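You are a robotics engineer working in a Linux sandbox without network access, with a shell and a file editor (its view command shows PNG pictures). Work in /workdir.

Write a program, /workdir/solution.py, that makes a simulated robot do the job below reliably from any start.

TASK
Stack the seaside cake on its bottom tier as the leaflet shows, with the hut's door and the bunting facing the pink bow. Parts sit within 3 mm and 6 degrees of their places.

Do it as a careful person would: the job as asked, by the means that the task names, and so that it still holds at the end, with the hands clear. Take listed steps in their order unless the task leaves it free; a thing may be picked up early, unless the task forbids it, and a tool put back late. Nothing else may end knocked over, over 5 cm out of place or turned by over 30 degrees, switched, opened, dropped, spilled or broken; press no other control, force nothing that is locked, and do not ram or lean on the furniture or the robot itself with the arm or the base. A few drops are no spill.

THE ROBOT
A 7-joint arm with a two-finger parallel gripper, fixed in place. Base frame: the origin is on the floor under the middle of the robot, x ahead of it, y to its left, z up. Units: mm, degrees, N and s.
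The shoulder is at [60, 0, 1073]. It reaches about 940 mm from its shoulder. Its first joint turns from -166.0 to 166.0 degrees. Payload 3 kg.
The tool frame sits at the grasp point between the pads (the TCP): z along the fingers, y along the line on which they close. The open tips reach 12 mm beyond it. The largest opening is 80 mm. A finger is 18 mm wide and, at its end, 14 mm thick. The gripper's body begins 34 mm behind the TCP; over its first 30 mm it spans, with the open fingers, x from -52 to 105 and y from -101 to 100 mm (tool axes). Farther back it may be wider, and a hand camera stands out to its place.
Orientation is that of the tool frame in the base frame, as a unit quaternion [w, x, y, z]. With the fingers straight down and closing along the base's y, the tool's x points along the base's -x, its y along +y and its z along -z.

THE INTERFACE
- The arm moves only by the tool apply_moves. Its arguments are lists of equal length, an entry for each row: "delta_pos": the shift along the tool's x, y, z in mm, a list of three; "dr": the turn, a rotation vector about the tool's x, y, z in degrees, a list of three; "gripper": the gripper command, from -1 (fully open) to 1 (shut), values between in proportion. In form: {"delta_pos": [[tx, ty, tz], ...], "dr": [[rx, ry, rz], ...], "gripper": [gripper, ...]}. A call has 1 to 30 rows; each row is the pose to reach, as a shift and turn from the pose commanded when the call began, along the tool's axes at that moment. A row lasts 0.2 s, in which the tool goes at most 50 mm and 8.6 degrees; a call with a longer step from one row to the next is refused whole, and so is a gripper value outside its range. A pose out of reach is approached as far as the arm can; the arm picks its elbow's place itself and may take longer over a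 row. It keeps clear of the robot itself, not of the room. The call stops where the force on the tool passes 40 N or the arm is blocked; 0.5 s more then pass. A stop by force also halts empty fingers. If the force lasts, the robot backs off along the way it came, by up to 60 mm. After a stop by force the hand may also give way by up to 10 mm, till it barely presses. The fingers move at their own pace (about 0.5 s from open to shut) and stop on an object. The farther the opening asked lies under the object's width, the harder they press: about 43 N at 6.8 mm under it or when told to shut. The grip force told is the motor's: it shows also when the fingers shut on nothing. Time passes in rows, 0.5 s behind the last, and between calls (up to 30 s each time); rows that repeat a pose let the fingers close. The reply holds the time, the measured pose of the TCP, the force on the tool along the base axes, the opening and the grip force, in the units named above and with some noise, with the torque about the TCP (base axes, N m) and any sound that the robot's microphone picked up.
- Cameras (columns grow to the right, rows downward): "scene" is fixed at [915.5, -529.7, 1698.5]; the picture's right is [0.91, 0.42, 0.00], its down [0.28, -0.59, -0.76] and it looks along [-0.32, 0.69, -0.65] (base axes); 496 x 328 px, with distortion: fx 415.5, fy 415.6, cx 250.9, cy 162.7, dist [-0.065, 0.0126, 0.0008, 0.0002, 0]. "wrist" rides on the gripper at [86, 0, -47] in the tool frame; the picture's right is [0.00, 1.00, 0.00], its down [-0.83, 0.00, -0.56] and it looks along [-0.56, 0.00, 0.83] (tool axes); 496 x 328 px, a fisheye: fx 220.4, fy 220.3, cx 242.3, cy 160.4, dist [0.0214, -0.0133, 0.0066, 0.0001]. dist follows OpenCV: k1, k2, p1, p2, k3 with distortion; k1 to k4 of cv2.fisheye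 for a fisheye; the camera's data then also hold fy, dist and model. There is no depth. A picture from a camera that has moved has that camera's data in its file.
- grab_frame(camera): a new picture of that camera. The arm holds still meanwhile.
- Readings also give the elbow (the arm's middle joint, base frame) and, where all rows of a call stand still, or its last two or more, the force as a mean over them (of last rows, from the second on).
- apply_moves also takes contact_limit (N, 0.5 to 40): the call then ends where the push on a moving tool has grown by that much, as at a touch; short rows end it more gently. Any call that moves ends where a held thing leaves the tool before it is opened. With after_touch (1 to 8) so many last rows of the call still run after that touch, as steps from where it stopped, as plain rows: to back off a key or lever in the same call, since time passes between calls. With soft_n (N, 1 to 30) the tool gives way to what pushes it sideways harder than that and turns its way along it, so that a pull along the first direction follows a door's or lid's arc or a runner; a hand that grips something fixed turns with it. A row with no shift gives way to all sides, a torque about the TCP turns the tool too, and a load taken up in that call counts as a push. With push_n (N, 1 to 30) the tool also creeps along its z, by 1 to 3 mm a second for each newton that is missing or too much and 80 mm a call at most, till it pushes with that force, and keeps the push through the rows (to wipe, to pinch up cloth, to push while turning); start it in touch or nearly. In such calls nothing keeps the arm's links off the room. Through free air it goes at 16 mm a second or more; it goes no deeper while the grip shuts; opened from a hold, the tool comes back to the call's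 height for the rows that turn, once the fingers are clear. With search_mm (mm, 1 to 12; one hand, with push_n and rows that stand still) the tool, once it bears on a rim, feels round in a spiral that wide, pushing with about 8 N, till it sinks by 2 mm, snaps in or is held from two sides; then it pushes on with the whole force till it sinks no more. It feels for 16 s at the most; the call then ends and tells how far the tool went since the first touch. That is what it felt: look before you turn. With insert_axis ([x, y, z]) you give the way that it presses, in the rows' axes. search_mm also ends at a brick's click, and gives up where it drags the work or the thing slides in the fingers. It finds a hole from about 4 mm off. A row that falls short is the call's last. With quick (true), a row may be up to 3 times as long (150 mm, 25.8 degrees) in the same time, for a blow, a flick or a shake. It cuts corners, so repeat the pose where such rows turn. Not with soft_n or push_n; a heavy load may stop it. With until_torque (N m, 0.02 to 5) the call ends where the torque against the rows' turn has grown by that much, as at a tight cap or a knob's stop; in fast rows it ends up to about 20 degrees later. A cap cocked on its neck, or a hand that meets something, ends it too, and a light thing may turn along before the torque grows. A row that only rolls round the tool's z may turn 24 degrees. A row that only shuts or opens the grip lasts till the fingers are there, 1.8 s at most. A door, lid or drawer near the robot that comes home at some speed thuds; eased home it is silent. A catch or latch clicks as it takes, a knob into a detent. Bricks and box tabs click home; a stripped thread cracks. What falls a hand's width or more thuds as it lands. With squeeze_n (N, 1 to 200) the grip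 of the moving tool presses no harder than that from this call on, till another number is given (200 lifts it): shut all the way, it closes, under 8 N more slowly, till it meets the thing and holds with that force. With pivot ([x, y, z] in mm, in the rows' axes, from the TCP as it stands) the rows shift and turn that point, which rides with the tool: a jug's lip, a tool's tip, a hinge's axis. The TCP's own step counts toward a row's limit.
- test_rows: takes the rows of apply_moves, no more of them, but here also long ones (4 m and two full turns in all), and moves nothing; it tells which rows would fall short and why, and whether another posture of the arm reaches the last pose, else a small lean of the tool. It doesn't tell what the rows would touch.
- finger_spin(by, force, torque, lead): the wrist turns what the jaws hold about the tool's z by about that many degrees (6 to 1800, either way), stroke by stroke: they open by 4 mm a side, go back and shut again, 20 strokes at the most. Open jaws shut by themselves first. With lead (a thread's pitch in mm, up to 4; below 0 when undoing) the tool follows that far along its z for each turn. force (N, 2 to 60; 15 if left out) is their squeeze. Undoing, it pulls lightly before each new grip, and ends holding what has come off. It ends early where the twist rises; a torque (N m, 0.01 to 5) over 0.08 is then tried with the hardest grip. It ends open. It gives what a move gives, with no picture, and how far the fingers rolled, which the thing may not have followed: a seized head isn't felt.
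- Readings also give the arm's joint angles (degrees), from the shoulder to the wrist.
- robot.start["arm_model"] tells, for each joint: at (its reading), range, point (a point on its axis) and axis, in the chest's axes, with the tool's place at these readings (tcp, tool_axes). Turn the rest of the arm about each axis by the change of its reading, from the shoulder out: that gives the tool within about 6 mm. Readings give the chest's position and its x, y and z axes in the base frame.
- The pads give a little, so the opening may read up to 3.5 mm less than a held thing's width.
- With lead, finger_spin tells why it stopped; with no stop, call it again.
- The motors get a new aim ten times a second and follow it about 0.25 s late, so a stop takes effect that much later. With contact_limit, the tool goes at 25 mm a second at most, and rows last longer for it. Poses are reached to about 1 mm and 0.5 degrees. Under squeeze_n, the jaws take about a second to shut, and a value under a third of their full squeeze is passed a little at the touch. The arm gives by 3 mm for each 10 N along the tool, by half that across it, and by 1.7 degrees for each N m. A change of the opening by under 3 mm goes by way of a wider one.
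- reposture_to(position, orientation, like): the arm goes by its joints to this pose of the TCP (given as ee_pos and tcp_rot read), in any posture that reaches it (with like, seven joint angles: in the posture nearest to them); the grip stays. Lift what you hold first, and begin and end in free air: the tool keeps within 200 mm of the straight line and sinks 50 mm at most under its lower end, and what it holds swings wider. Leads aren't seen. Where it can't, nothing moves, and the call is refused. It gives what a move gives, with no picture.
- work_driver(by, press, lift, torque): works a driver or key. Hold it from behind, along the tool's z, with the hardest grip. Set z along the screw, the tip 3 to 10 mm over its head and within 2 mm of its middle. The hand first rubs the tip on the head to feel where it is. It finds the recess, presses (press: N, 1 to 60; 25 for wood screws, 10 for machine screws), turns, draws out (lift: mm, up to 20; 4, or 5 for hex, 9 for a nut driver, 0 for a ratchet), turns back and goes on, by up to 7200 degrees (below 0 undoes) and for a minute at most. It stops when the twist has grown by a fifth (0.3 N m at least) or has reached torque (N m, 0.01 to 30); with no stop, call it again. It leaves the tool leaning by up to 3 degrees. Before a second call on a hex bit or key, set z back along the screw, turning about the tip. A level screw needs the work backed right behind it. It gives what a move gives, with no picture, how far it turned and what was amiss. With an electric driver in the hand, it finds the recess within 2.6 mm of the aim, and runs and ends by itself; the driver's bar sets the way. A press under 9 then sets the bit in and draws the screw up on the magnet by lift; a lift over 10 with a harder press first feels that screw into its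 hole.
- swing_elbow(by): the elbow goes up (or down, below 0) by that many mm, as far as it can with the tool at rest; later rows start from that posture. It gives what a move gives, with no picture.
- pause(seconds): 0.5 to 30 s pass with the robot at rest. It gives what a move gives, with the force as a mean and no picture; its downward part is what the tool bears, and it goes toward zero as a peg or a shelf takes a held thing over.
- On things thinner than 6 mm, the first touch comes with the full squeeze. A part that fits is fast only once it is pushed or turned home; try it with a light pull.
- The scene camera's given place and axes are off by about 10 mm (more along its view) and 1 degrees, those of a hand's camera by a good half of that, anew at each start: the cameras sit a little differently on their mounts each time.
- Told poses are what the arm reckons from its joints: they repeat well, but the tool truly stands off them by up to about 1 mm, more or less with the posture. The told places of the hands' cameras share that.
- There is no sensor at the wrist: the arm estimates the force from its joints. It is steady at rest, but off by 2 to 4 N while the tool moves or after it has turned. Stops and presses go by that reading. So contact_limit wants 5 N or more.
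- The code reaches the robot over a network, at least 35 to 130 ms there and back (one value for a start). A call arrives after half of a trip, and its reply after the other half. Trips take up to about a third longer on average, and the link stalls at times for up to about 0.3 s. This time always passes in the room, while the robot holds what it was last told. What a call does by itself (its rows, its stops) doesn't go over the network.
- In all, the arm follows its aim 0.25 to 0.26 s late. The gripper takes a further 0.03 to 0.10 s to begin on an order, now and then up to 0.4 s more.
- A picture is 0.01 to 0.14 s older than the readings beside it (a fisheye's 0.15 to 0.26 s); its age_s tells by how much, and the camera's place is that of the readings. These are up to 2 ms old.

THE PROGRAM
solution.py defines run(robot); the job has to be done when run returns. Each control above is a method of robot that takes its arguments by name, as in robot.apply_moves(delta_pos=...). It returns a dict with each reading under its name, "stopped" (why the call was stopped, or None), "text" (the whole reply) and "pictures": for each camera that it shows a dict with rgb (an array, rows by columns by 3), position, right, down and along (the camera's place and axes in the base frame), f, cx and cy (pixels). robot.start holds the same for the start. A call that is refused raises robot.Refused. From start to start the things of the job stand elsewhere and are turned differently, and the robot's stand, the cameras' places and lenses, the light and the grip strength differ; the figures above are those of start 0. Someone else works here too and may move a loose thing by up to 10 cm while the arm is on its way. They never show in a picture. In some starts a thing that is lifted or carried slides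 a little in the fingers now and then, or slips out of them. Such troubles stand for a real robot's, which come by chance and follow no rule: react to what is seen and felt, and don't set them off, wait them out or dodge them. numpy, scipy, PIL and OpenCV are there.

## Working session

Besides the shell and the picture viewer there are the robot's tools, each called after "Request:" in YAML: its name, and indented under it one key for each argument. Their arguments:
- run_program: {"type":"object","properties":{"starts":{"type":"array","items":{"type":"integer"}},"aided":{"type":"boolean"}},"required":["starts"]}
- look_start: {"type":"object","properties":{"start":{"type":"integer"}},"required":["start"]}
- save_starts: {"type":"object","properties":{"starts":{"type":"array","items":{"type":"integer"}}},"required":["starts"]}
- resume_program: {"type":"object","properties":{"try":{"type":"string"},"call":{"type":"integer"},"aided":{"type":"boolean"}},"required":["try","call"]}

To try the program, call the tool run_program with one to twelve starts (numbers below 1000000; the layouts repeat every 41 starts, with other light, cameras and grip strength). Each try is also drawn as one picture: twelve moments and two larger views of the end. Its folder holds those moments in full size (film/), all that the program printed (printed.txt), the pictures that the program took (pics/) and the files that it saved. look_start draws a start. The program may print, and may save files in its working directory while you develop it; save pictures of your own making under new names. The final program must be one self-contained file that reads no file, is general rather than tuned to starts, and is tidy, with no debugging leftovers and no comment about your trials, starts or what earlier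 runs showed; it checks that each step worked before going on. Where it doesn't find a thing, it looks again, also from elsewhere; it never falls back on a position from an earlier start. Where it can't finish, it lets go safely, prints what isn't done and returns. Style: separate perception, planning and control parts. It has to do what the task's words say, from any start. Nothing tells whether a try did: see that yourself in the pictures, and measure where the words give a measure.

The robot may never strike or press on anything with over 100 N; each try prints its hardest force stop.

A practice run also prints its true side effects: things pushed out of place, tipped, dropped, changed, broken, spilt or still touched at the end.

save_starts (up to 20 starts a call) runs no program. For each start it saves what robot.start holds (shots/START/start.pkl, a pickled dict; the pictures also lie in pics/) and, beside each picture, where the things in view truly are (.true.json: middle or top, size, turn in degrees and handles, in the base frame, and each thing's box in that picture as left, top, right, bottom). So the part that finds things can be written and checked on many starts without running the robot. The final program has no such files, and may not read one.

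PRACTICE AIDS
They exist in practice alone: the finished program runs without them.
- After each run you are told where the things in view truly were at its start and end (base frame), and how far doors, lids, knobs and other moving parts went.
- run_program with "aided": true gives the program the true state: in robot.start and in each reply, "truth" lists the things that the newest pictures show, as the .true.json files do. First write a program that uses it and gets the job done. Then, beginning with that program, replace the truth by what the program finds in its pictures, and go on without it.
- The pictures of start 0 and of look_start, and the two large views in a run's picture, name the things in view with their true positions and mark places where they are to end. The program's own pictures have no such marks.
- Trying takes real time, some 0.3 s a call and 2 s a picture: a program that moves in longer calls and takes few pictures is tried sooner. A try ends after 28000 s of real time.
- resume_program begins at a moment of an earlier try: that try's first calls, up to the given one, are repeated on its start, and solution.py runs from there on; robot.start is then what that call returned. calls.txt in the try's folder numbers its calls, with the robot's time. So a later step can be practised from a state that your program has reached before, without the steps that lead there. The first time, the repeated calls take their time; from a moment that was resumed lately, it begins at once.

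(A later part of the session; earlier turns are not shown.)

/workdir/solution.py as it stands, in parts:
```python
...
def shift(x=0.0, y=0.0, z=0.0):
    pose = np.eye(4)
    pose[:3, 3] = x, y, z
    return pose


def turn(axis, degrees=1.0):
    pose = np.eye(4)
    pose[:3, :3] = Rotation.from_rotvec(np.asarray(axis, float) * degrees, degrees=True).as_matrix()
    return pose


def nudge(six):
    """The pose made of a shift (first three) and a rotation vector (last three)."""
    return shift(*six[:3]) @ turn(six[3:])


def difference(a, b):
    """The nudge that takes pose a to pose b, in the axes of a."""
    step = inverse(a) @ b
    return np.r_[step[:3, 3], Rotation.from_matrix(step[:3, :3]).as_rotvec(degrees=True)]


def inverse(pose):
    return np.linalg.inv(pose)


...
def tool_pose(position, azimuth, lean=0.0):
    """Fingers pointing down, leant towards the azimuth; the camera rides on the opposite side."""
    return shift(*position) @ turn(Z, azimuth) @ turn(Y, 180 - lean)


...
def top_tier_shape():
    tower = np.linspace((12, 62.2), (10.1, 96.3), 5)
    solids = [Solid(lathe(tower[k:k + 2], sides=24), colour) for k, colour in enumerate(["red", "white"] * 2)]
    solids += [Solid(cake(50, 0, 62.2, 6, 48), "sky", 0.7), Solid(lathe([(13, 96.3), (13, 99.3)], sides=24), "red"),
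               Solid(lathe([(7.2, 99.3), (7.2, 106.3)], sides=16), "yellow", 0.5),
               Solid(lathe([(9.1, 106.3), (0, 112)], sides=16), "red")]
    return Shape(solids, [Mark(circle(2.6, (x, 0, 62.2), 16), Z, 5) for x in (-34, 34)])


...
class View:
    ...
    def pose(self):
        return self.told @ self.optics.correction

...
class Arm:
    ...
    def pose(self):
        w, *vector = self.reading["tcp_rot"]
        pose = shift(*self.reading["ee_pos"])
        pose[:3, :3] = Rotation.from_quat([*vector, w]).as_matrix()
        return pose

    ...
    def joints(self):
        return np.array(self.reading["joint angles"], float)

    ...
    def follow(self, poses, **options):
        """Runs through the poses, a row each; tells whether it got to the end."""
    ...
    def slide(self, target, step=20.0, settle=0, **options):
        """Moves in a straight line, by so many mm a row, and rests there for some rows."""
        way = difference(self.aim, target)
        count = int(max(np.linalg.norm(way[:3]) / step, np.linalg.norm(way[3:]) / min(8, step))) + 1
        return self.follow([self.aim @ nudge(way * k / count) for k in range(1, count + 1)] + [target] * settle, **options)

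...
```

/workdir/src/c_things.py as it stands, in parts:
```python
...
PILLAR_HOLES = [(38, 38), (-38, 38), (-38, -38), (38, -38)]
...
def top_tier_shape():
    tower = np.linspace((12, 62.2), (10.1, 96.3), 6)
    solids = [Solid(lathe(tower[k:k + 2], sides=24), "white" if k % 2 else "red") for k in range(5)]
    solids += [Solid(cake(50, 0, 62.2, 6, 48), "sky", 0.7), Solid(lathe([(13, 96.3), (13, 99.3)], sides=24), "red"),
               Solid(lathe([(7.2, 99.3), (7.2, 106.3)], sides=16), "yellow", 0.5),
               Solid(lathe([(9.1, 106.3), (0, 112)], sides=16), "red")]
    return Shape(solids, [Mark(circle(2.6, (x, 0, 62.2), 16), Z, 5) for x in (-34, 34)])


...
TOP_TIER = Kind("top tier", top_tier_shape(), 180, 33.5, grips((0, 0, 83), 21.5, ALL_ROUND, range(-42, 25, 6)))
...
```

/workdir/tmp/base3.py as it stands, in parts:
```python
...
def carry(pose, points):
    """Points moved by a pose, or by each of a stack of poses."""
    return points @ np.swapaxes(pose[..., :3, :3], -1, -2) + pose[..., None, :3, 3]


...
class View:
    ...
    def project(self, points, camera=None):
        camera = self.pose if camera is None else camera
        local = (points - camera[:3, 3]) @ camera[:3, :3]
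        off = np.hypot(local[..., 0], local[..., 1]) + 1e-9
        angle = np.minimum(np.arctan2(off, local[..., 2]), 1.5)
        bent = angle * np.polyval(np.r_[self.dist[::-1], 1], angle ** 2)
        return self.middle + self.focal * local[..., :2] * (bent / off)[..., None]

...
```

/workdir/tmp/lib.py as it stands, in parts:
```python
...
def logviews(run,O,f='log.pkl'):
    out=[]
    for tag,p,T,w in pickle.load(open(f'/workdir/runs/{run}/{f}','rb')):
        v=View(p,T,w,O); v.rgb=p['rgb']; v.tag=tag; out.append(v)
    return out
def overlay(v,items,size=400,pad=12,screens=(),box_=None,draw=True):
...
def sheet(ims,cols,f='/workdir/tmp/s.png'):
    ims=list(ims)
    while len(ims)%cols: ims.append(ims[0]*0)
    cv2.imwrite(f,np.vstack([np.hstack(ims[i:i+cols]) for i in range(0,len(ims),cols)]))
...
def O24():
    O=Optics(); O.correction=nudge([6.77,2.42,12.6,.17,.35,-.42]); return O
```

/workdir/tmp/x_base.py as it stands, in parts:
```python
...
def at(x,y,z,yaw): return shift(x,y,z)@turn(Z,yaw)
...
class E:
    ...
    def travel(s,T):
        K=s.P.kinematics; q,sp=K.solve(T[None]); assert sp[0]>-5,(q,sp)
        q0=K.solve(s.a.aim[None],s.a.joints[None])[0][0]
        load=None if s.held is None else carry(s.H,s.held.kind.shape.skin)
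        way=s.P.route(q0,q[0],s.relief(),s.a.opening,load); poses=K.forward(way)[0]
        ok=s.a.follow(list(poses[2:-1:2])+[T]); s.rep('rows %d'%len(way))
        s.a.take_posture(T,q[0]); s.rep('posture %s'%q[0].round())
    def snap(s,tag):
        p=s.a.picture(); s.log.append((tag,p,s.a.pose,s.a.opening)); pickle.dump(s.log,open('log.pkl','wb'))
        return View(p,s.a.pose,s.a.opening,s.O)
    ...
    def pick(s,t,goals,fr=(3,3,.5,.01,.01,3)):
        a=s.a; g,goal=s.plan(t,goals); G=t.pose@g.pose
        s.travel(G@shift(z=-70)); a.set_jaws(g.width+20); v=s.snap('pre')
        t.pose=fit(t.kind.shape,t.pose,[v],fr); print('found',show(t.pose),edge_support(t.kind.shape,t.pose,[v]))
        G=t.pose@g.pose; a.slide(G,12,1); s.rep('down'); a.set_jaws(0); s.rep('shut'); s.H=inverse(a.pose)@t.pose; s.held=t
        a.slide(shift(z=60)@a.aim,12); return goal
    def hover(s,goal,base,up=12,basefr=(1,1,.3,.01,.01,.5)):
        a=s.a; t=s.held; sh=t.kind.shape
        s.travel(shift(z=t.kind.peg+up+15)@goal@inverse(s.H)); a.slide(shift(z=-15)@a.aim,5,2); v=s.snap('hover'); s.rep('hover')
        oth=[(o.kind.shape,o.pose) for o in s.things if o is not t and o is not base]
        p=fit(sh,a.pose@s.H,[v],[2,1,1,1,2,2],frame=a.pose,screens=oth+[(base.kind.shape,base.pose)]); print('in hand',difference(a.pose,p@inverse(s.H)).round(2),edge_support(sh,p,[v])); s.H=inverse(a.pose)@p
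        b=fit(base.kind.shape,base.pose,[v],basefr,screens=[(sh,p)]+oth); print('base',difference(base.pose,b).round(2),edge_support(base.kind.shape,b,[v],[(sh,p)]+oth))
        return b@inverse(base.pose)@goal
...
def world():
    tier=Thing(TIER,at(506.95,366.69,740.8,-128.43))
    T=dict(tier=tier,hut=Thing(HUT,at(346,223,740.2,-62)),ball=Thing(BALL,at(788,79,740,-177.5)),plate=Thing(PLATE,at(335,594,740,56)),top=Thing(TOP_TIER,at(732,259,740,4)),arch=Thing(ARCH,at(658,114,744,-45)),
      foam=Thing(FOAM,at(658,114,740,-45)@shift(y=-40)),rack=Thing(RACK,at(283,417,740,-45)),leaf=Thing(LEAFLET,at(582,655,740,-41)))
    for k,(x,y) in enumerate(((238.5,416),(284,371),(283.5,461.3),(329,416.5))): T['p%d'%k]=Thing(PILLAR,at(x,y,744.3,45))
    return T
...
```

View /workdir/tmp/s.png

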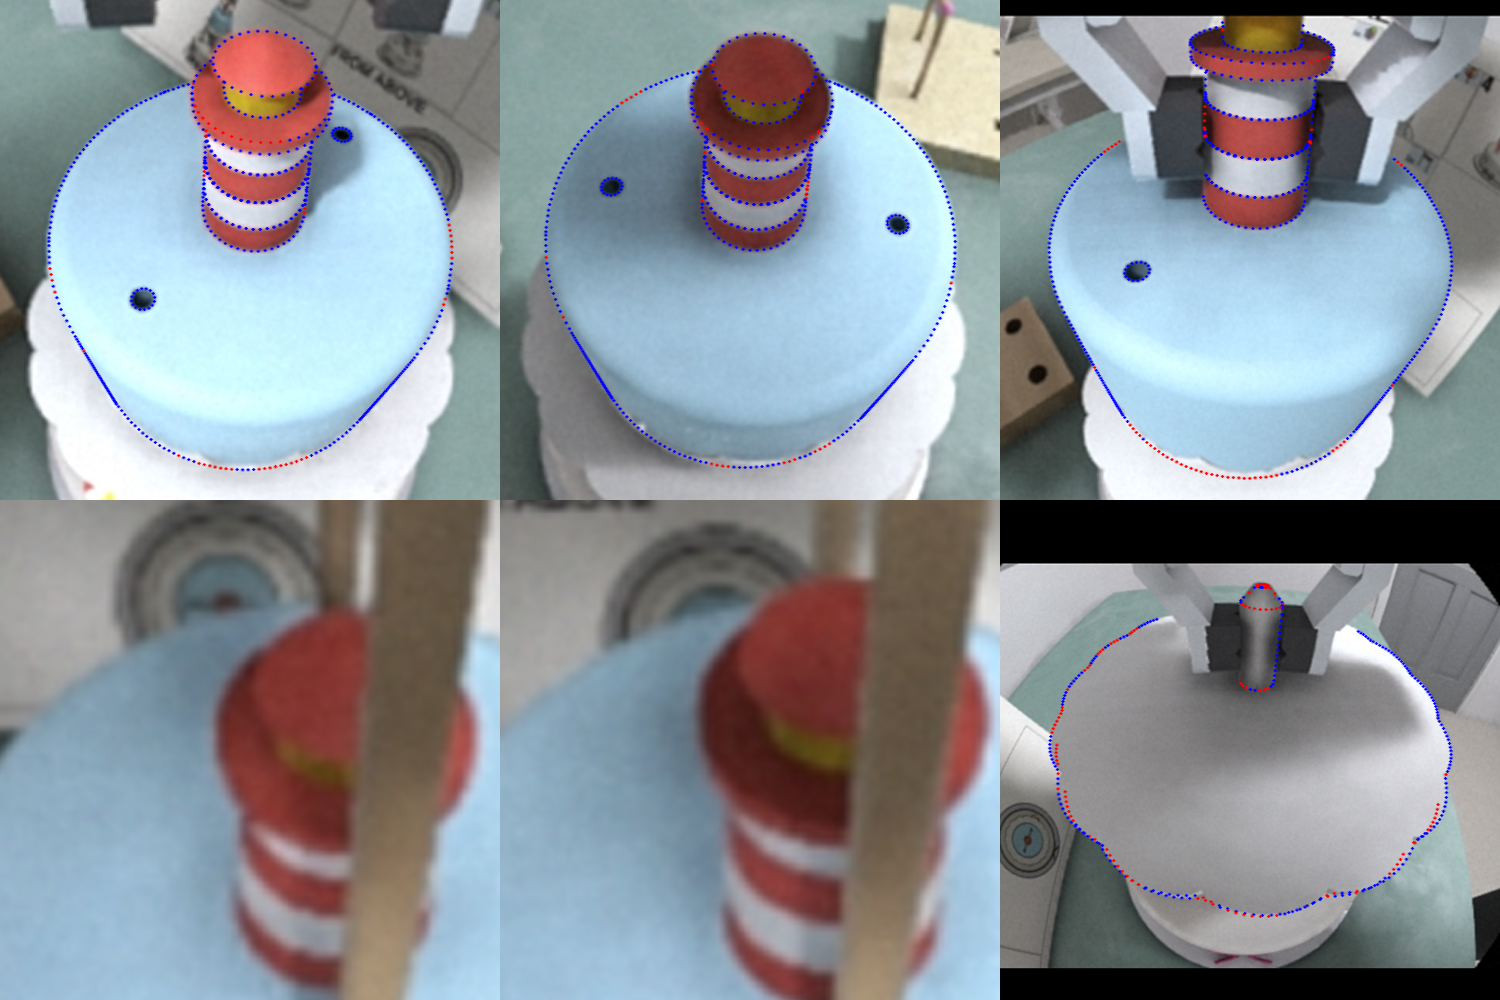

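```bash
cd /workdir; python3 - <<'EOF'
s=open('src/c_things.py').read()
s=s.replace('(10.1, 96.3), 6)','(10.1, 96.3), 5)').replace('else "red") for k in range(5)','else "red") for k in range(4)')
open('src/c_things.py','w').write(s)
EOF
cat > tmp/x7.py <<'EOF'
def peck(e,goal,off,depth=6,lim=7):
    a=e.a; t=e.held; G=goal@nudge([off[0],off[1],0,0,0,off[2]])@inverse(e.H); want=shift(z=t.kind.peg+1.5)@G; bias=np.zeros(3)
    for i in range(4):
        a.slide(shift(*bias)@shift(z=5)@want,6); a.slide(shift(*bias)@want,2.5,1)
        err=(want@e.H)[:3,3]-(a.pose@e.H)[:3,3]
        if np.linalg.norm(err[:2])<.25: break
        bias[:2]+=err[:2]
    top=a.aim; b=difference(goal,a.pose@e.H)
    ok=a.slide(shift(z=-depth-1.5)@top,1.5,contact_limit=lim); d=difference(goal,a.pose@e.H)
    print('PECK',off,'n',i+1,'before',b.round(2),'after',d[:3].round(2),'OK' if ok else 'stop',a.reading['contact_force'])
    if not ok: a.aim=shift(z=a.pose[2,3]-top[2,3])@top
    a.slide(shift(z=3)@top,4)
def run(robot):
    T=world(); e=E(robot,list(T.values())); tier=T['tier']; a=e.a; a.asked_opening=34; e.rep=lambda t:None
    T['hut'].pose=tier.pose@shift(z=64); T['ball'].pose=tier.pose@shift(69,0,62)
    for k,(x,y) in enumerate(PILLAR_HOLES): T['p%d'%k].pose=tier.pose@shift(x,y,42)
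    T['plate'].pose=at(506.63,366.1,888.49,-38.18); top=T['top']; top.pose=at(507.63,366.25,901.68,51.65)
    T['arch'].pose=at(660.34,114.21,744.6,-44.6)@turn(X,2)
    g=e.pick(T['arch'],[top.pose@shift(z=62.2-20)@turn(Z,180)],(.3,.3,.1,.3,.1,.3)); g=e.hover(g,top,up=8)
    for off in [(0,0,0),(.6,0,0),(-.6,0,0),(0,.6,0),(0,-.6,0),(1.2,0,0),(-1.2,0,0),(0,1.2,0),(0,-1.2,0),(0,0,1.5),(0,0,-1.5),(1.8,0,0),(-1.8,0,0),(0,0,0)]:
        peck(e,g,off)
    g=e.hover(g,top,up=8); peck(e,g,(0,0,0),30,12); e.snap('x')
EOF
cat src/[a-g]_*.py tmp/x_base.py tmp/x7.py > solution.py
```

```text
(no output)
```

Request:
resume_program:
  try: "011_start24"
  call: 166
  aided: true

```text
start 24: the program ran to its end; ended at 466 s after 158 calls; force stops 0; side effects: sc bunting is still touched; picture: runs/013_start24/film.png
truly, at the start (base frame, mm): bottom tier middle [506.0, 368.0, 780.0], turned -129.0 degrees; cake pillar middle [238.0, 417.0, 801.0], turned -45.0 degrees; cake pillar middle [283.0, 372.0, 801.0], turned -45.0 degrees; cake pillar middle [283.0, 462.0, 801.0], turned -45.0 degrees; cake pillar middle [328.0, 417.0, 801.0], turned -45.0 degrees; separator plate middle [335.0, 594.0, 763.0], turned 56.0 degrees; top tier middle [732.0, 259.0, 796.0], turned 4.0 degrees; beach hut middle [346.0, 224.0, 775.0], turned -63.0 degrees; beach ball middle [788.0, 79.0, 762.0], turned -177.0 degrees; bunting arch middle [658.0, 114.0, 799.0], turned -45.0 degrees; leaflet middle [582.0, 655.0, 873.0], turned -41.0 degrees
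truly, at the end (base frame, mm): bottom tier middle [506.0, 367.0, 780.0], turned -129.0 degrees; cake pillar middle [512.0, 314.0, 839.0], turned -159.0 degrees; cake pillar middle [560.0, 373.0, 839.0], turned -143.0 degrees; cake pillar middle [485.0, 322.0, 832.0], turned 29.0 degrees; separator plate middle [507.0, 368.0, 911.0], turned -39.0 degrees; top tier middle [508.0, 368.0, 957.0], turned 51.0 degrees; beach hut middle [507.0, 367.0, 839.0], turned -129.0 degrees; beach ball middle [463.0, 313.0, 824.0], turned 66.0 degrees; bunting arch middle [508.0, 369.0, 1020.0], turned -129.0 degrees; leaflet middle [582.0, 655.0, 873.0], turned -41.0 degrees
plan bunting arch 0.0
found p [659.93 114.87 744.67] yaw -44.44 tilt 2.30 0.7377166215441812
in hand [ 1.46  0.27 -1.36  0.16  0.66 -0.28] 0.7858496025137837
base [ 0.3  -0.01 -0.3  -0.   -0.   -0.08] 0.7220465575179612
PECK (0, 0, 0) n 4 before [-0.3  -0.61 21.75 -0.03 -0.04 -0.14] after [-0.51 -0.66 21.45] stop [-0.3, -0.9, -0.1]
PECK (0.6, 0, 0) n 4 before [-0.14  0.15 21.35 -0.03 -0.04 -0.14] after [-0.06  0.21 21.25] stop [0.8, -0.1, 0.2]
PECK (-0.6, 0, 0) n 4 before [-0.12  0.29 21.65 -0.03 -0.04 -0.14] after [-0.26  0.31 21.45] stop [-0.3, 0.5, 0.7]
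PECK (0, 0.6, 0) n 4 before [-0.32  0.39 21.45 -0.03 -0.04 -0.14] after [-0.38  0.46 21.45] stop [0.0, -0.1, 0.2]
PECK (0, -0.6, 0) n 4 before [ 0.43 -0.45 21.36  0.07 -0.09 -0.24] after [ 0.51 -0.39 21.26] stop [-0.8, -0.1, 0.3]
PECK (1.2, 0, 0) n 3 before [ 0.99  0.02 21.45 -0.03 -0.04 -0.24] after [ 1.    0.16 20.35] stop [-0.1, 0.3, 0.7]
PECK (-1.2, 0, 0) n 2 before [-1.37 -0.07 21.65 -0.03 -0.04 -0.24] after [-1.37 -0.07 21.55] stop [0.3, -0.4, 0.4]
PECK (0, 1.2, 0) n 4 before [-0.11  2.21 21.45 -0.03 -0.04 -0.24] after [-0.11  2.21 21.35] stop [0.0, 0.0, 1.3]
PECK (0, -1.2, 0) n 3 before [-0.17 -1.3  21.46  0.07 -0.09 -0.14] after [-0.11 -1.38 21.46] stop [0.0, -0.1, -0.3]
PECK (0, 0, 1.5) n 4 before [ 0.64  0.79 21.16  0.08 -0.09  1.29] after [ 0.57  0.87 20.66] stop [-0.1, -0.3, 0.4]
PECK (0, 0, -1.5) n 4 before [-0.12  0.6  21.45  0.01  0.06 -1.37] after [-0.38  0.51 21.25] stop [-0.6, -0.2, 0.9]
PECK (1.8, 0, 0) n 4 before [ 1.25  0.09 21.05 -0.08  0.11 -0.09] after [ 0.95 -0.02 13.25] OK [0.6, 1.0, 0.6]
PECK (-1.8, 0, 0) n 4 before [-2.14  0.34 21.35 -0.08  0.11 -0.09] after [-2.06  0.4  21.35] stop [0.1, -0.2, 0.6]
PECK (0, 0, 0) n 4 before [-0.64  0.38 21.25 -0.08  0.11 -0.09] after [-0.62  0.52 21.05] stop [0.1, 0.1, -0.1]
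in hand [ 0.02 -0.32  0.09 -0.06  0.93  0.05] 0.7686788609745707
base [ 0.78 -0.27 -0.28 -0.   -0.    0.15] 0.7584392690433531
PECK (0, 0, 0) n 4 before [-0.04  0.02 21.74 -0.16  0.2  -0.28] after [-0.9   0.04 21.23] stop [0.8, 0.9, 1.5]
```

```bash
cd /workdir; cat > tmp/x8.py <<'EOF'
def run(robot):
    T=world(); e=E(robot,list(T.values())); a=e.a; e.rep=lambda t:None; rng=np.random.default_rng(0)
    def dither(G,amps,rot):
        return [shift(*(np.array([.7,-.7,.0])*k))@G@nudge([0,0,0,rot*k,rot*k*.0,rot*k]) for k in amps]
    for base in (tool_pose([507,366,1060],-128+180),tool_pose([640,150,950],100)):
        e.travel(base)
        S={'down':lambda G:[shift(z=k)@G for k in (3,6,4,2,0,0)],
           'diag':lambda G:[shift(3*k,-3*k,6*k)@G for k in (.5,1,1,.66,.33,0,0)],
           'diagrot':lambda G:[shift(3*k,-3*k,6*k)@G@turn([1,0,1],1.5*k) for k in (.5,1,1,.66,.33,0,0)],
           'wait':lambda G:[shift(z=k)@G for k in (3,6,4,2,0,0,0,0,0,0,0,0,0,0,0,0)],
           'dith':lambda G:[shift(z=6)@G]+[shift(z=6)@g for g in dither(G,(3,3,-2.2,-2.2,1.6,1.6,-1.2,-1.2,.8,.8,-.5,-.5,0),.3)]+[shift(z=k)@G for k in (4,2,0,0)]}
        for name,f in S.items():
            errs=[]
            for i in range(7):
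                G=shift(*rng.uniform(-1.2,1.2,2),0)@base; a.follow(f(G)); errs.append(np.r_[a.pose[:3,3]-G[:3,3],difference(G,a.pose)[3:]])
            errs=np.array(errs); print(name,'mean',errs.mean(0).round(2),'sd',errs.std(0).round(2),a.joints.round())
            print(errs[:,:2].T.round(2))
EOF
cat src/[a-g]_*.py tmp/x_base.py tmp/x8.py > solution.py
```

```text
(no output)
```

Request:
run_program:
  starts: [24]
  aided: true

```text
start 24: the program ran to its end; ended at 199 s after 74 calls; force stops 0; side effects: none; picture: runs/014_start24/film.png
truly, at the start (base frame, mm): bottom tier middle [506.0, 368.0, 780.0], turned -129.0 degrees; cake pillar middle [238.0, 417.0, 801.0], turned -45.0 degrees; cake pillar middle [283.0, 372.0, 801.0], turned -45.0 degrees; cake pillar middle [283.0, 462.0, 801.0], turned -45.0 degrees; cake pillar middle [328.0, 417.0, 801.0], turned -45.0 degrees; separator plate middle [335.0, 594.0, 763.0], turned 56.0 degrees; top tier middle [732.0, 259.0, 796.0], turned 4.0 degrees; beach hut middle [346.0, 224.0, 775.0], turned -63.0 degrees; beach ball middle [788.0, 79.0, 762.0], turned -177.0 degrees; bunting arch middle [658.0, 114.0, 799.0], turned -45.0 degrees; leaflet middle [582.0, 655.0, 873.0], turned -41.0 degrees
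truly, at the end (base frame, mm): bottom tier middle [506.0, 368.0, 780.0], turned -129.0 degrees; cake pillar middle [238.0, 417.0, 801.0], turned -45.0 degrees; cake pillar middle [283.0, 372.0, 801.0], turned -45.0 degrees; cake pillar middle [283.0, 462.0, 801.0], turned -45.0 degrees; cake pillar middle [328.0, 417.0, 801.0], turned -45.0 degrees; separator plate middle [335.0, 594.0, 763.0], turned 56.0 degrees; top tier middle [732.0, 259.0, 796.0], turned 4.0 degrees; beach hut middle [346.0, 224.0, 775.0], turned -63.0 degrees; beach ball middle [788.0, 79.0, 762.0], turned -177.0 degrees; bunting arch middle [658.0, 114.0, 799.0], turned -45.0 degrees
down mean [ 0.01  0.01  0.21 -0.36  0.21  0.05] sd [0.16 0.28 0.26 0.   0.   0.  ] [ 40.   6.  -1. 113.   0.  62. -13.]
[[-0.13  0.3   0.15 -0.16 -0.    0.04 -0.16]
 [-0.25 -0.24 -0.19  0.25 -0.24  0.39  0.32]]
diag mean [-0.4  -0.09  0.03 -0.36  0.21  0.05] sd [0.28 0.29 0.25 0.   0.   0.  ] [ 39.   6.   0. 113.   0.  62. -13.]
[[-0.15 -0.47 -0.32 -0.27 -0.01 -0.78 -0.79]
 [ 0.08  0.3   0.09 -0.6  -0.05 -0.02 -0.45]]
diagrot mean [-0.31 -0.02 -0.01  0.03  0.05  0.04] sd [0.24 0.19 0.26 0.11 0.09 0.13] [ 39.   6.   1. 113.   0.  62. -13.]
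[[-0.25 -0.15  0.18 -0.56 -0.37 -0.44 -0.57]
 [ 0.14  0.27 -0.13  0.16 -0.23 -0.26 -0.07]]
wait mean [-0.37 -0.05 -0.01 -0.12  0.14  0.05] sd [0.21 0.3  0.16 0.03 0.08 0.  ] [ 38.   6.   1. 113.  -0.  61. -13.]
[[-0.63 -0.44 -0.25 -0.6  -0.19 -0.5  -0.01]
 [-0.21 -0.64 -0.1   0.3  -0.07  0.26  0.14]]
dith mean [-0.3   0.17 -0.01 -0.07  0.   -0.07] sd [0.2  0.27 0.27 0.09 0.08 0.11] [ 37.   6.   2. 113.  -0.  61. -13.]
[[-0.28 -0.45 -0.27 -0.12 -0.02 -0.28 -0.68]
 [ 0.39  0.58 -0.08  0.21 -0.31  0.14  0.25]]
down mean [ 0.14 -0.06  0.16 -0.16 -0.01  0.18] sd [0.17 0.17 0.28 0.   0.   0.  ] [ 14.  17.   1. 115.  -0.  48. -85.]
[[-0.01  0.14  0.3   0.11 -0.18  0.28  0.33]
 [-0.03  0.11  0.08  0.01 -0.2  -0.39  0.01]]
diag mean [ 0.21 -0.15  0.13 -0.16 -0.01  0.18] sd [0.28 0.24 0.38 0.   0.   0.  ] [ 14.  17.   1. 115.  -0.  48. -85.]
[[ 0.4   0.29  0.12  0.07 -0.34  0.25  0.64]
 [ 0.24 -0.24 -0.05 -0.22 -0.17 -0.6  -0.03]]
diagrot mean [ 0.04 -0.07  0.03  0.05  0.09  0.06] sd [0.26 0.24 0.21 0.07 0.1  0.14] [ 13.  17.   2. 115.  -1.  48. -85.]
[[-0.34 -0.35  0.38  0.06  0.14  0.2   0.23]
 [-0.27 -0.06 -0.22  0.41 -0.03  0.04 -0.37]]
wait mean [0.13 0.24 0.4  0.07 0.09 0.02] sd [0.14 0.17 0.22 0.   0.   0.  ] [ 13.  16.   2. 115.  -1.  48. -85.]
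[[ 0.37  0.08  0.07  0.28  0.17 -0.02 -0.02]
 [-0.14  0.27  0.24  0.34  0.17  0.35  0.42]]
dith mean [ 0.08  0.34  0.09 -0.1  -0.07 -0.09] sd [0.32 0.18 0.2  0.1  0.13 0.16] [ 12.  17.   3. 115.  -1.  48. -85.]
[[-0.13  0.4   0.09  0.46  0.21 -0.56  0.1 ]
 [ 0.46  0.31  0.47  0.55  0.41 -0.    0.21]]
```

```bash
cd /workdir; cat > tmp/x8.py <<'EOF'
def run(robot):
    T=world(); e=E(robot,list(T.values())); a=e.a; e.rep=lambda t:None; rng=np.random.default_rng(0)
    base=tool_pose([507,366,1060],-128+180); e.travel(base)
    for name,f in (('x',lambda k:shift(x=.2*k)@base),('toolx',lambda k:base@shift(x=.2*k)),('z',lambda k:shift(z=.2*k)@base),('ry',lambda k:base@turn(Y,.1*k))):
        print(name)
        for k in list(range(0,14)):
            a.follow([f(k)]); print(k,(a.pose[:3,3]-base[:3,3]).round(2),difference(base,a.pose).round(2),a.reading['joint angles'])
EOF
cat src/[a-g]_*.py tmp/x_base.py tmp/x8.py > solution.py
```

```text
(no output)
```

Request:
run_program:
  starts: [24]
  aided: true

```text
start 24: the program ran to its end; ended at 47 s after 58 calls; force stops 0; side effects: none; picture: runs/015_start24/film.png
truly, at the start (base frame, mm): bottom tier middle [506.0, 368.0, 780.0], turned -129.0 degrees; cake pillar middle [238.0, 417.0, 801.0], turned -45.0 degrees; cake pillar middle [283.0, 372.0, 801.0], turned -45.0 degrees; cake pillar middle [283.0, 462.0, 801.0], turned -45.0 degrees; cake pillar middle [328.0, 417.0, 801.0], turned -45.0 degrees; separator plate middle [335.0, 594.0, 763.0], turned 56.0 degrees; top tier middle [732.0, 259.0, 796.0], turned 4.0 degrees; beach hut middle [346.0, 224.0, 775.0], turned -63.0 degrees; beach ball middle [788.0, 79.0, 762.0], turned -177.0 degrees; bunting arch middle [658.0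, 114.0, 799.0], turned -45.0 degrees; leaflet middle [582.0, 655.0, 873.0], turned -41.0 degrees
truly, at the end (base frame, mm): bottom tier middle [506.0, 368.0, 780.0], turned -129.0 degrees; cake pillar middle [238.0, 417.0, 801.0], turned -45.0 degrees; cake pillar middle [283.0, 372.0, 801.0], turned -45.0 degrees; cake pillar middle [283.0, 462.0, 801.0], turned -45.0 degrees; cake pillar middle [328.0, 417.0, 801.0], turned -45.0 degrees; separator plate middle [335.0, 594.0, 763.0], turned 56.0 degrees; top tier middle [732.0, 259.0, 796.0], turned 4.0 degrees; beach hut middle [346.0, 224.0, 775.0], turned -63.0 degrees; beach ball middle [788.0, 79.0, 762.0], turned -177.0 degrees; bunting arch middle [658.0, 114.0, 799.0], turned -45.0 degrees; leaflet middle [582.0, 655.0, 873.0], turned -41.0 degrees
 0.66 -0.77 -0.1  -0.36  0.21  0.05] [40.1, 5.7, -1.0, 112.9, 0.4, 61.5, -13.0]
4 [ 0.1 -0.8  0.9] [ 0.57 -0.57 -0.9  -0.36  0.21  0.05] [40.1, 5.7, -1.0, 112.8, 0.4, 61.7, -13.0]
5 [ 0.1 -0.8  0.9] [ 0.57 -0.57 -0.9  -0.36  0.21  0.05] [40.1, 5.7, -1.0, 112.9, 0.4, 61.7, -13.0]
6 [ 0.1 -0.8  0.9] [ 0.57 -0.57 -0.9  -0.36  0.21  0.05] [40.1, 5.7, -1.0, 112.9, 0.4, 61.7, -13.0]
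7 [ 0.1 -0.8  0.9] [ 0.57 -0.57 -0.9  -0.36  0.21  0.05] [40.1, 5.7, -1.0, 112.8, 0.4, 61.7, -13.0]
8 [ 0.1 -0.8  0.9] [ 0.57 -0.57 -0.9  -0.36  0.21  0.05] [40.1, 5.7, -1.0, 112.9, 0.4, 61.7, -13.0]
9 [ 0.2 -0.8  1.7] [ 0.51 -0.65 -1.7  -0.36  0.21  0.05] [40.1, 5.6, -1.0, 112.8, 0.4, 61.8, -13.0]
10 [ 0.2 -0.8  1.7] [ 0.51 -0.65 -1.7  -0.36  0.21  0.05] [40.1, 5.6, -1.0, 112.8, 0.4, 61.8, -13.0]
11 [ 0.2 -0.8  1.7] [ 0.51 -0.65 -1.7  -0.36  0.21  0.05] [40.1, 5.6, -1.0, 112.8, 0.4, 61.8, -13.0]
12 [ 0.2 -0.8  1.7] [ 0.51 -0.65 -1.7  -0.36  0.21  0.05] [40.1, 5.6, -1.0, 112.8, 0.4, 61.8, -13.0]
13 [ 0.2 -1.   3.1] [ 0.66 -0.77 -3.1  -0.36  0.21  0.05] [40.1, 5.6, -1.0, 112.7, 0.4, 61.9, -13.0]
ry
0 [ 0.1 -0.8 -0.3] [ 0.57 -0.57  0.3  -0.36  0.21  0.05] [40.1, 5.8, -0.9, 113.0, 0.4, 61.5, -13.0]
1 [ 0.1 -0.8 -0.2] [ 0.57 -0.57  0.2  -0.36  0.21  0.05] [40.1, 5.7, -0.9, 113.0, 0.4, 61.5, -13.0]
2 [ 0.1 -0.8 -0.2] [ 0.57 -0.57  0.2  -0.36  0.21  0.05] [40.1, 5.7, -0.9, 113.0, 0.4, 61.5, -13.0]
3 [ 0.1 -0.8 -0.2] [ 0.57 -0.57  0.2  -0.36  0.21  0.05] [40.1, 5.7, -0.9, 113.0, 0.4, 61.5, -13.0]
4 [ 0.  -0.7 -0.2] [ 0.55 -0.43  0.2   0.21  0.36  0.05] [40.2, 5.8, -0.9, 112.9, -0.2, 61.7, -12.6]
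5 [ 0.1 -0.7 -0.3] [ 0.49 -0.51  0.3   0.21  0.36  0.05] [40.2, 5.8, -0.9, 112.9, -0.2, 61.7, -12.6]
6 [ 0.1 -0.8 -0.2] [ 0.57 -0.57  0.2   0.21  0.36  0.05] [40.2, 5.8, -0.9, 112.9, -0.2, 61.7, -12.6]
7 [ 0.3 -0.6 -0.1] [ 0.29 -0.61  0.1   0.01  0.77  0.05] [40.2, 6.1, -0.9, 112.4, -0.1, 62.3, -12.7]
8 [ 0.2 -0.7 -0.2] [ 0.43 -0.59  0.2   0.01  0.77  0.05] [40.2, 6.1, -0.9, 112.4, -0.1, 62.3, -12.7]
9 [ 0.1 -0.7 -0.2] [ 0.49 -0.51  0.2   0.01  0.77  0.05] [40.2, 6.1, -0.9, 112.4, -0.1, 62.3, -12.7]
10 [ 0.2 -0.7 -0.2] [ 0.43 -0.59  0.2   0.01  0.77  0.05] [40.2, 6.1, -0.9, 112.4, -0.1, 62.3, -12.7]
11 [ 0.2 -0.7 -0.2] [ 0.43 -0.59  0.2   0.01  0.77  0.05] [40.2, 6.1, -0.9, 112.4, -0.1, 62.3, -12.7]
12 [ 0.2 -0.7 -0.2] [ 0.43 -0.59  0.2   0.01  0.77  0.05] [40.2, 6.1, -0.9, 112.4, -0.1, 62.3, -12.7]
13 [ 0.2 -0.6  0.1] [ 0.35 -0.53 -0.1  -0.24  1.28  0.05] [40.1, 6.4, -0.9, 111.9, 0.1, 63.1, -12.8]
```

```bash
cd /workdir; cat runs/015_start24/printed.txt | cut -c1-140
```

```text
x
0 [ 0.   0.2 -0.1] [-0.16  0.12  0.1  -0.36  0.21  0.05] [40.2, 5.8, -1.0, 112.9, 0.4, 61.6, -12.9]
1 [ 0.1  0.2 -0.1] [-0.22  0.04  0.1  -0.36  0.21  0.05] [40.2, 5.8, -1.0, 112.9, 0.4, 61.6, -12.9]
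2 [ 0.1  0.2 -0.1] [-0.22  0.04  0.1  -0.36  0.21  0.05] [40.2, 5.8, -1.0, 112.9, 0.4, 61.6, -12.9]
3 [ 1.2 -0.3 -0.1] [-0.5  -1.13  0.1  -0.36  0.21  0.05] [40.2, 5.9, -1.0, 112.7, 0.4, 61.6, -13.1]
4 [ 1.1 -0.3 -0.1] [-0.44 -1.05  0.1  -0.36  0.21  0.05] [40.2, 5.9, -1.0, 112.7, 0.4, 61.6, -13.0]
5 [ 1.1 -0.2 -0.1] [-0.52 -0.99  0.1  -0.36  0.21  0.05] [40.2, 5.9, -1.0, 112.7, 0.4, 61.6, -13.0]
6 [ 1.1 -0.3 -0.1] [-0.44 -1.05  0.1  -0.36  0.21  0.05] [40.2, 5.9, -1.0, 112.7, 0.4, 61.6, -13.0]
7 [ 1.1 -0.3 -0.1] [-0.44 -1.05  0.1  -0.36  0.21  0.05] [40.2, 5.9, -1.0, 112.7, 0.4, 61.6, -13.0]
8 [ 1.1 -0.3 -0.1] [-0.44 -1.05  0.1  -0.36  0.21  0.05] [40.2, 5.9, -1.0, 112.7, 0.4, 61.6, -13.0]
9 [2.3 0.  0.1] [-1.42 -1.81 -0.1  -0.36  0.21  0.05] [40.1, 6.1, -1.0, 112.5, 0.4, 61.7, -13.1]
10 [ 2.2 -0.1  0.1] [-1.28 -1.8  -0.1  -0.36  0.21  0.05] [40.1, 6.1, -1.0, 112.5, 0.4, 61.6, -13.1]
11 [ 2.3 -1.  -0.1] [-0.63 -2.43  0.1  -0.36  0.21  0.05] [40.1, 6.0, -1.1, 112.6, 0.4, 61.6, -13.2]
12 [ 2.3 -0.9  0. ] [-0.71 -2.37  0.   -0.36  0.21  0.05] [40.1, 6.0, -1.1, 112.5, 0.4, 61.6, -13.2]
13 [ 2.3 -0.9 -0.1] [-0.71 -2.37  0.1  -0.36  0.21  0.05] [40.1, 6.0, -1.1, 112.5, 0.4, 61.6, -13.2]
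toolx
0 [ 0.2 -0.6  0.1] [ 0.35 -0.53 -0.1  -0.31  0.11  0.05] [40.2, 5.7, -1.0, 112.9, 0.4, 61.5, -13.0]
1 [ 0.3 -0.7  0.1] [ 0.37 -0.67 -0.1  -0.36  0.21  0.05] [40.1, 5.7, -1.0, 112.9, 0.4, 61.6, -13.0]
2 [ 0.3 -0.7  0.1] [ 0.37 -0.67 -0.1  -0.36  0.21  0.05] [40.1, 5.7, -1.0, 112.9, 0.4, 61.5, -13.0]
3 [ 0.3 -0.7  0.1] [ 0.37 -0.67 -0.1  -0.36  0.21  0.05] [40.1, 5.7, -1.0, 112.9, 0.4, 61.5, -13.0]
4 [ 0.3 -0.7  0.1] [ 0.37 -0.67 -0.1  -0.36  0.21  0.05] [40.1, 5.7, -1.0, 112.9, 0.4, 61.5, -13.0]
5 [-0.7 -1.2  0.3] [ 1.38 -0.19 -0.3  -0.31  0.11  0.05] [40.2, 5.6, -1.0, 113.1, 0.4, 61.5, -13.0]
6 [-0.7 -1.2  0.2] [ 1.38 -0.19 -0.2  -0.36  0.21  0.05] [40.2, 5.6, -1.0, 113.1, 0.4, 61.5, -13.0]
7 [-0.7 -1.3  0.2] [ 1.46 -0.25 -0.2  -0.36  0.21  0.05] [40.2, 5.6, -1.0, 113.1, 0.4, 61.5, -13.0]
8 [-0.6 -1.3  0.2] [ 1.39 -0.33 -0.2  -0.36  0.21  0.05] [40.2, 5.6, -1.0, 113.1, 0.4, 61.5, -13.0]
9 [-0.2 -2.1  0. ] [ 1.78 -1.14  0.   -0.36  0.21  0.05] [40.1, 5.5, -1.0, 113.2, 0.4, 61.5, -13.1]
10 [-0.2 -2.   0. ] [ 1.7  -1.07  0.   -0.36  0.21  0.05] [40.1, 5.5, -1.0, 113.2, 0.4, 61.5, -13.1]
11 [-1.  -2.7  0.1] [ 2.74 -0.87 -0.1  -0.36  0.21  0.05] [40.1, 5.4, -1.0, 113.4, 0.4, 61.4, -13.1]
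12 [-1.  -2.7  0. ] [ 2.74 -0.87  0.   -0.36  0.21  0.05] [40.1, 5.4, -1.0, 113.4, 0.4, 61.4, -13.1]
13 [-1.  -2.7  0. ] [ 2.74 -0.87  0.   -0.36  0.21  0.05] [40.1, 5.4, -1.0, 113.4, 0.4, 61.4, -13.1]
z
0 [ 0.2 -1.   0. ] [ 0.66 -0.77  0.   -0.36  0.21  0.05] [40.1, 5.7, -1.0, 112.9, 0.4, 61.6, -13.0]
1 [ 0.2 -1.   0.1] [ 0.66 -0.77 -0.1  -0.36  0.21  0.05] [40.1, 5.7, -1.0, 112.9, 0.4, 61.5, -13.0]
2 [ 0.2 -1.   0.1] [ 0.66 -0.77 -0.1  -0.36  0.21  0.05] [40.1, 5.7, -1.0, 112.9, 0.4, 61.5, -13.0]
3 [ 0.2 -1.   0.1] [ 0.66 -0.77 -0.1  -0.36  0.21  0.05] [40.1, 5.7, -1.0, 112.9, 0.4, 61.5, -13.0]
4 [ 0.1 -0.8  0.9] [ 0.57 -0.57 -0.9  -0.36  0.21  0.05] [40.1, 5.7, -1.0, 112.8, 0.4, 61.7, -13.0]
5 [ 0.1 -0.8  0.9] [ 0.57 -0.57 -0.9  -0.36  0.21  0.05] [40.1, 5.7, -1.0, 112.9, 0.4, 61.7, -13.0]
6 [ 0.1 -0.8  0.9] [ 0.57 -0.57 -0.9  -0.36  0.21  0.05] [40.1, 5.7, -1.0, 112.9, 0.4, 61.7, -13.0]
7 [ 0.1 -0.8  0.9] [ 0.57 -0.57 -0.9  -0.36  0.21  0.05] [40.1, 5.7, -1.0, 112.8, 0.4, 61.7, -13.0]
8 [ 0.1 -0.8  0.9] [ 0.57 -0.57 -0.9  -0.36  0.21  0.05] [40.1, 5.7, -1.0, 112.9, 0.4, 61.7, -13.0]
9 [ 0.2 -0.8  1.7] [ 0.51 -0.65 -1.7  -0.36  0.21  0.05] [40.1, 5.6, -1.0, 112.8, 0.4, 61.8, -13.0]
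10 [ 0.2 -0.8  1.7] [ 0.51 -0.65 -1.7  -0.36  0.21  0.05] [40.1, 5.6, -1.0, 112.8, 0.4, 61.8, -13.0]
11 [ 0.2 -0.8  1.7] [ 0.51 -0.65 -1.7  -0.36  0.21  0.05] [40.1, 5.6, -1.0, 112.8, 0.4, 61.8, -13.0]
12 [ 0.2 -0.8  1.7] [ 0.51 -0.65 -1.7  -0.36  0.21  0.05] [40.1, 5.6, -1.0, 112.8, 0.4, 61.8, -13.0]
13 [ 0.2 -1.   3.1] [ 0.66 -0.77 -3.1  -0.36  0.21  0.05] [40.1, 5.6, -1.0, 112.7, 0.4, 61.9, -13.0]
ry
0 [ 0.1 -0.8 -0.3] [ 0.57 -0.57  0.3  -0.36  0.21  0.05] [40.1, 5.8, -0.9, 113.0, 0.4, 61.5, -13.0]
1 [ 0.1 -0.8 -0.2] [ 0.57 -0.57  0.2  -0.36  0.21  0.05] [40.1, 5.7, -0.9, 113.0, 0.4, 61.5, -13.0]
2 [ 0.1 -0.8 -0.2] [ 0.57 -0.57  0.2  -0.36  0.21  0.05] [40.1, 5.7, -0.9, 113.0, 0.4, 61.5, -13.0]
3 [ 0.1 -0.8 -0.2] [ 0.57 -0.57  0.2  -0.36  0.21  0.05] [40.1, 5.7, -0.9, 113.0, 0.4, 61.5, -13.0]
4 [ 0.  -0.7 -0.2] [ 0.55 -0.43  0.2   0.21  0.36  0.05] [40.2, 5.8, -0.9, 112.9, -0.2, 61.7, -12.6]
5 [ 0.1 -0.7 -0.3] [ 0.49 -0.51  0.3   0.21  0.36  0.05] [40.2, 5.8, -0.9, 112.9, -0.2, 61.7, -12.6]
6 [ 0.1 -0.8 -0.2] [ 0.57 -0.57  0.2   0.21  0.36  0.05] [40.2, 5.8, -0.9, 112.9, -0.2, 61.7, -12.6]
7 [ 0.3 -0.6 -0.1] [ 0.29 -0.61  0.1   0.01  0.77  0.05] [40.2, 6.1, -0.9, 112.4, -0.1, 62.3, -12.7]
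8 [ 0.2 -0.7 -0.2] [ 0.43 -0.59  0.2   0.01  0.77  0.05] [40.2, 6.1, -0.9, 112.4, -0.1, 62.3, -12.7]
9 [ 0.1 -0.7 -0.2] [ 0.49 -0.51  0.2   0.01  0.77  0.05] [40.2, 6.1, -0.9, 112.4, -0.1, 62.3, -12.7]
10 [ 0.2 -0.7 -0.2] [ 0.43 -0.59  0.2   0.01  0.77  0.05] [40.2, 6.1, -0.9, 112.4, -0.1, 62.3, -12.7]
11 [ 0.2 -0.7 -0.2] [ 0.43 -0.59  0.2   0.01  0.77  0.05] [40.2, 6.1, -0.9, 112.4, -0.1, 62.3, -12.7]
12 [ 0.2 -0.7 -0.2] [ 0.43 -0.59  0.2   0.01  0.77  0.05] [40.2, 6.1, -0.9, 112.4, -0.1, 62.3, -12.7]
13 [ 0.2 -0.6  0.1] [ 0.35 -0.53 -0.1  -0.24  1.28  0.05] [40.1, 6.4, -0.9, 111.9, 0.1, 63.1, -12.8]
```

```bash
cd /workdir; cat > tmp/t5.py <<'EOF'
exec(open('/workdir/tmp/lib.py').read())
W=logviews('013_start24',O24()); U=logviews('011_start24',O24()); print([(i,v.tag) for i,v in enumerate(W)])
top=at(507.63,366.25,901.68,51.65); ims=[]
for v in W[1:]+[U[16],U[17]]:
    c=v.project(carry(top,np.array([[-34,0,64.]])))[0]
    ims.append(overlay(v,[(TOP_TIER.shape,top)],380,draw=0,box_=[*(c-14),*(c+14)]))
for v in U[19:22]:
    c=v.project(np.array([[622,253,748.]]))[0]; ims.append(overlay(v,[(TOP_TIER.shape,top)],380,draw=0,box_=[*(c-45),*(c+45)]))
sheet(ims,4)
EOF
python3 tmp/t5.py
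```

```text
[(0, 'pre'), (1, 'hover'), (2, 'hover'), (3, 'x')]
```

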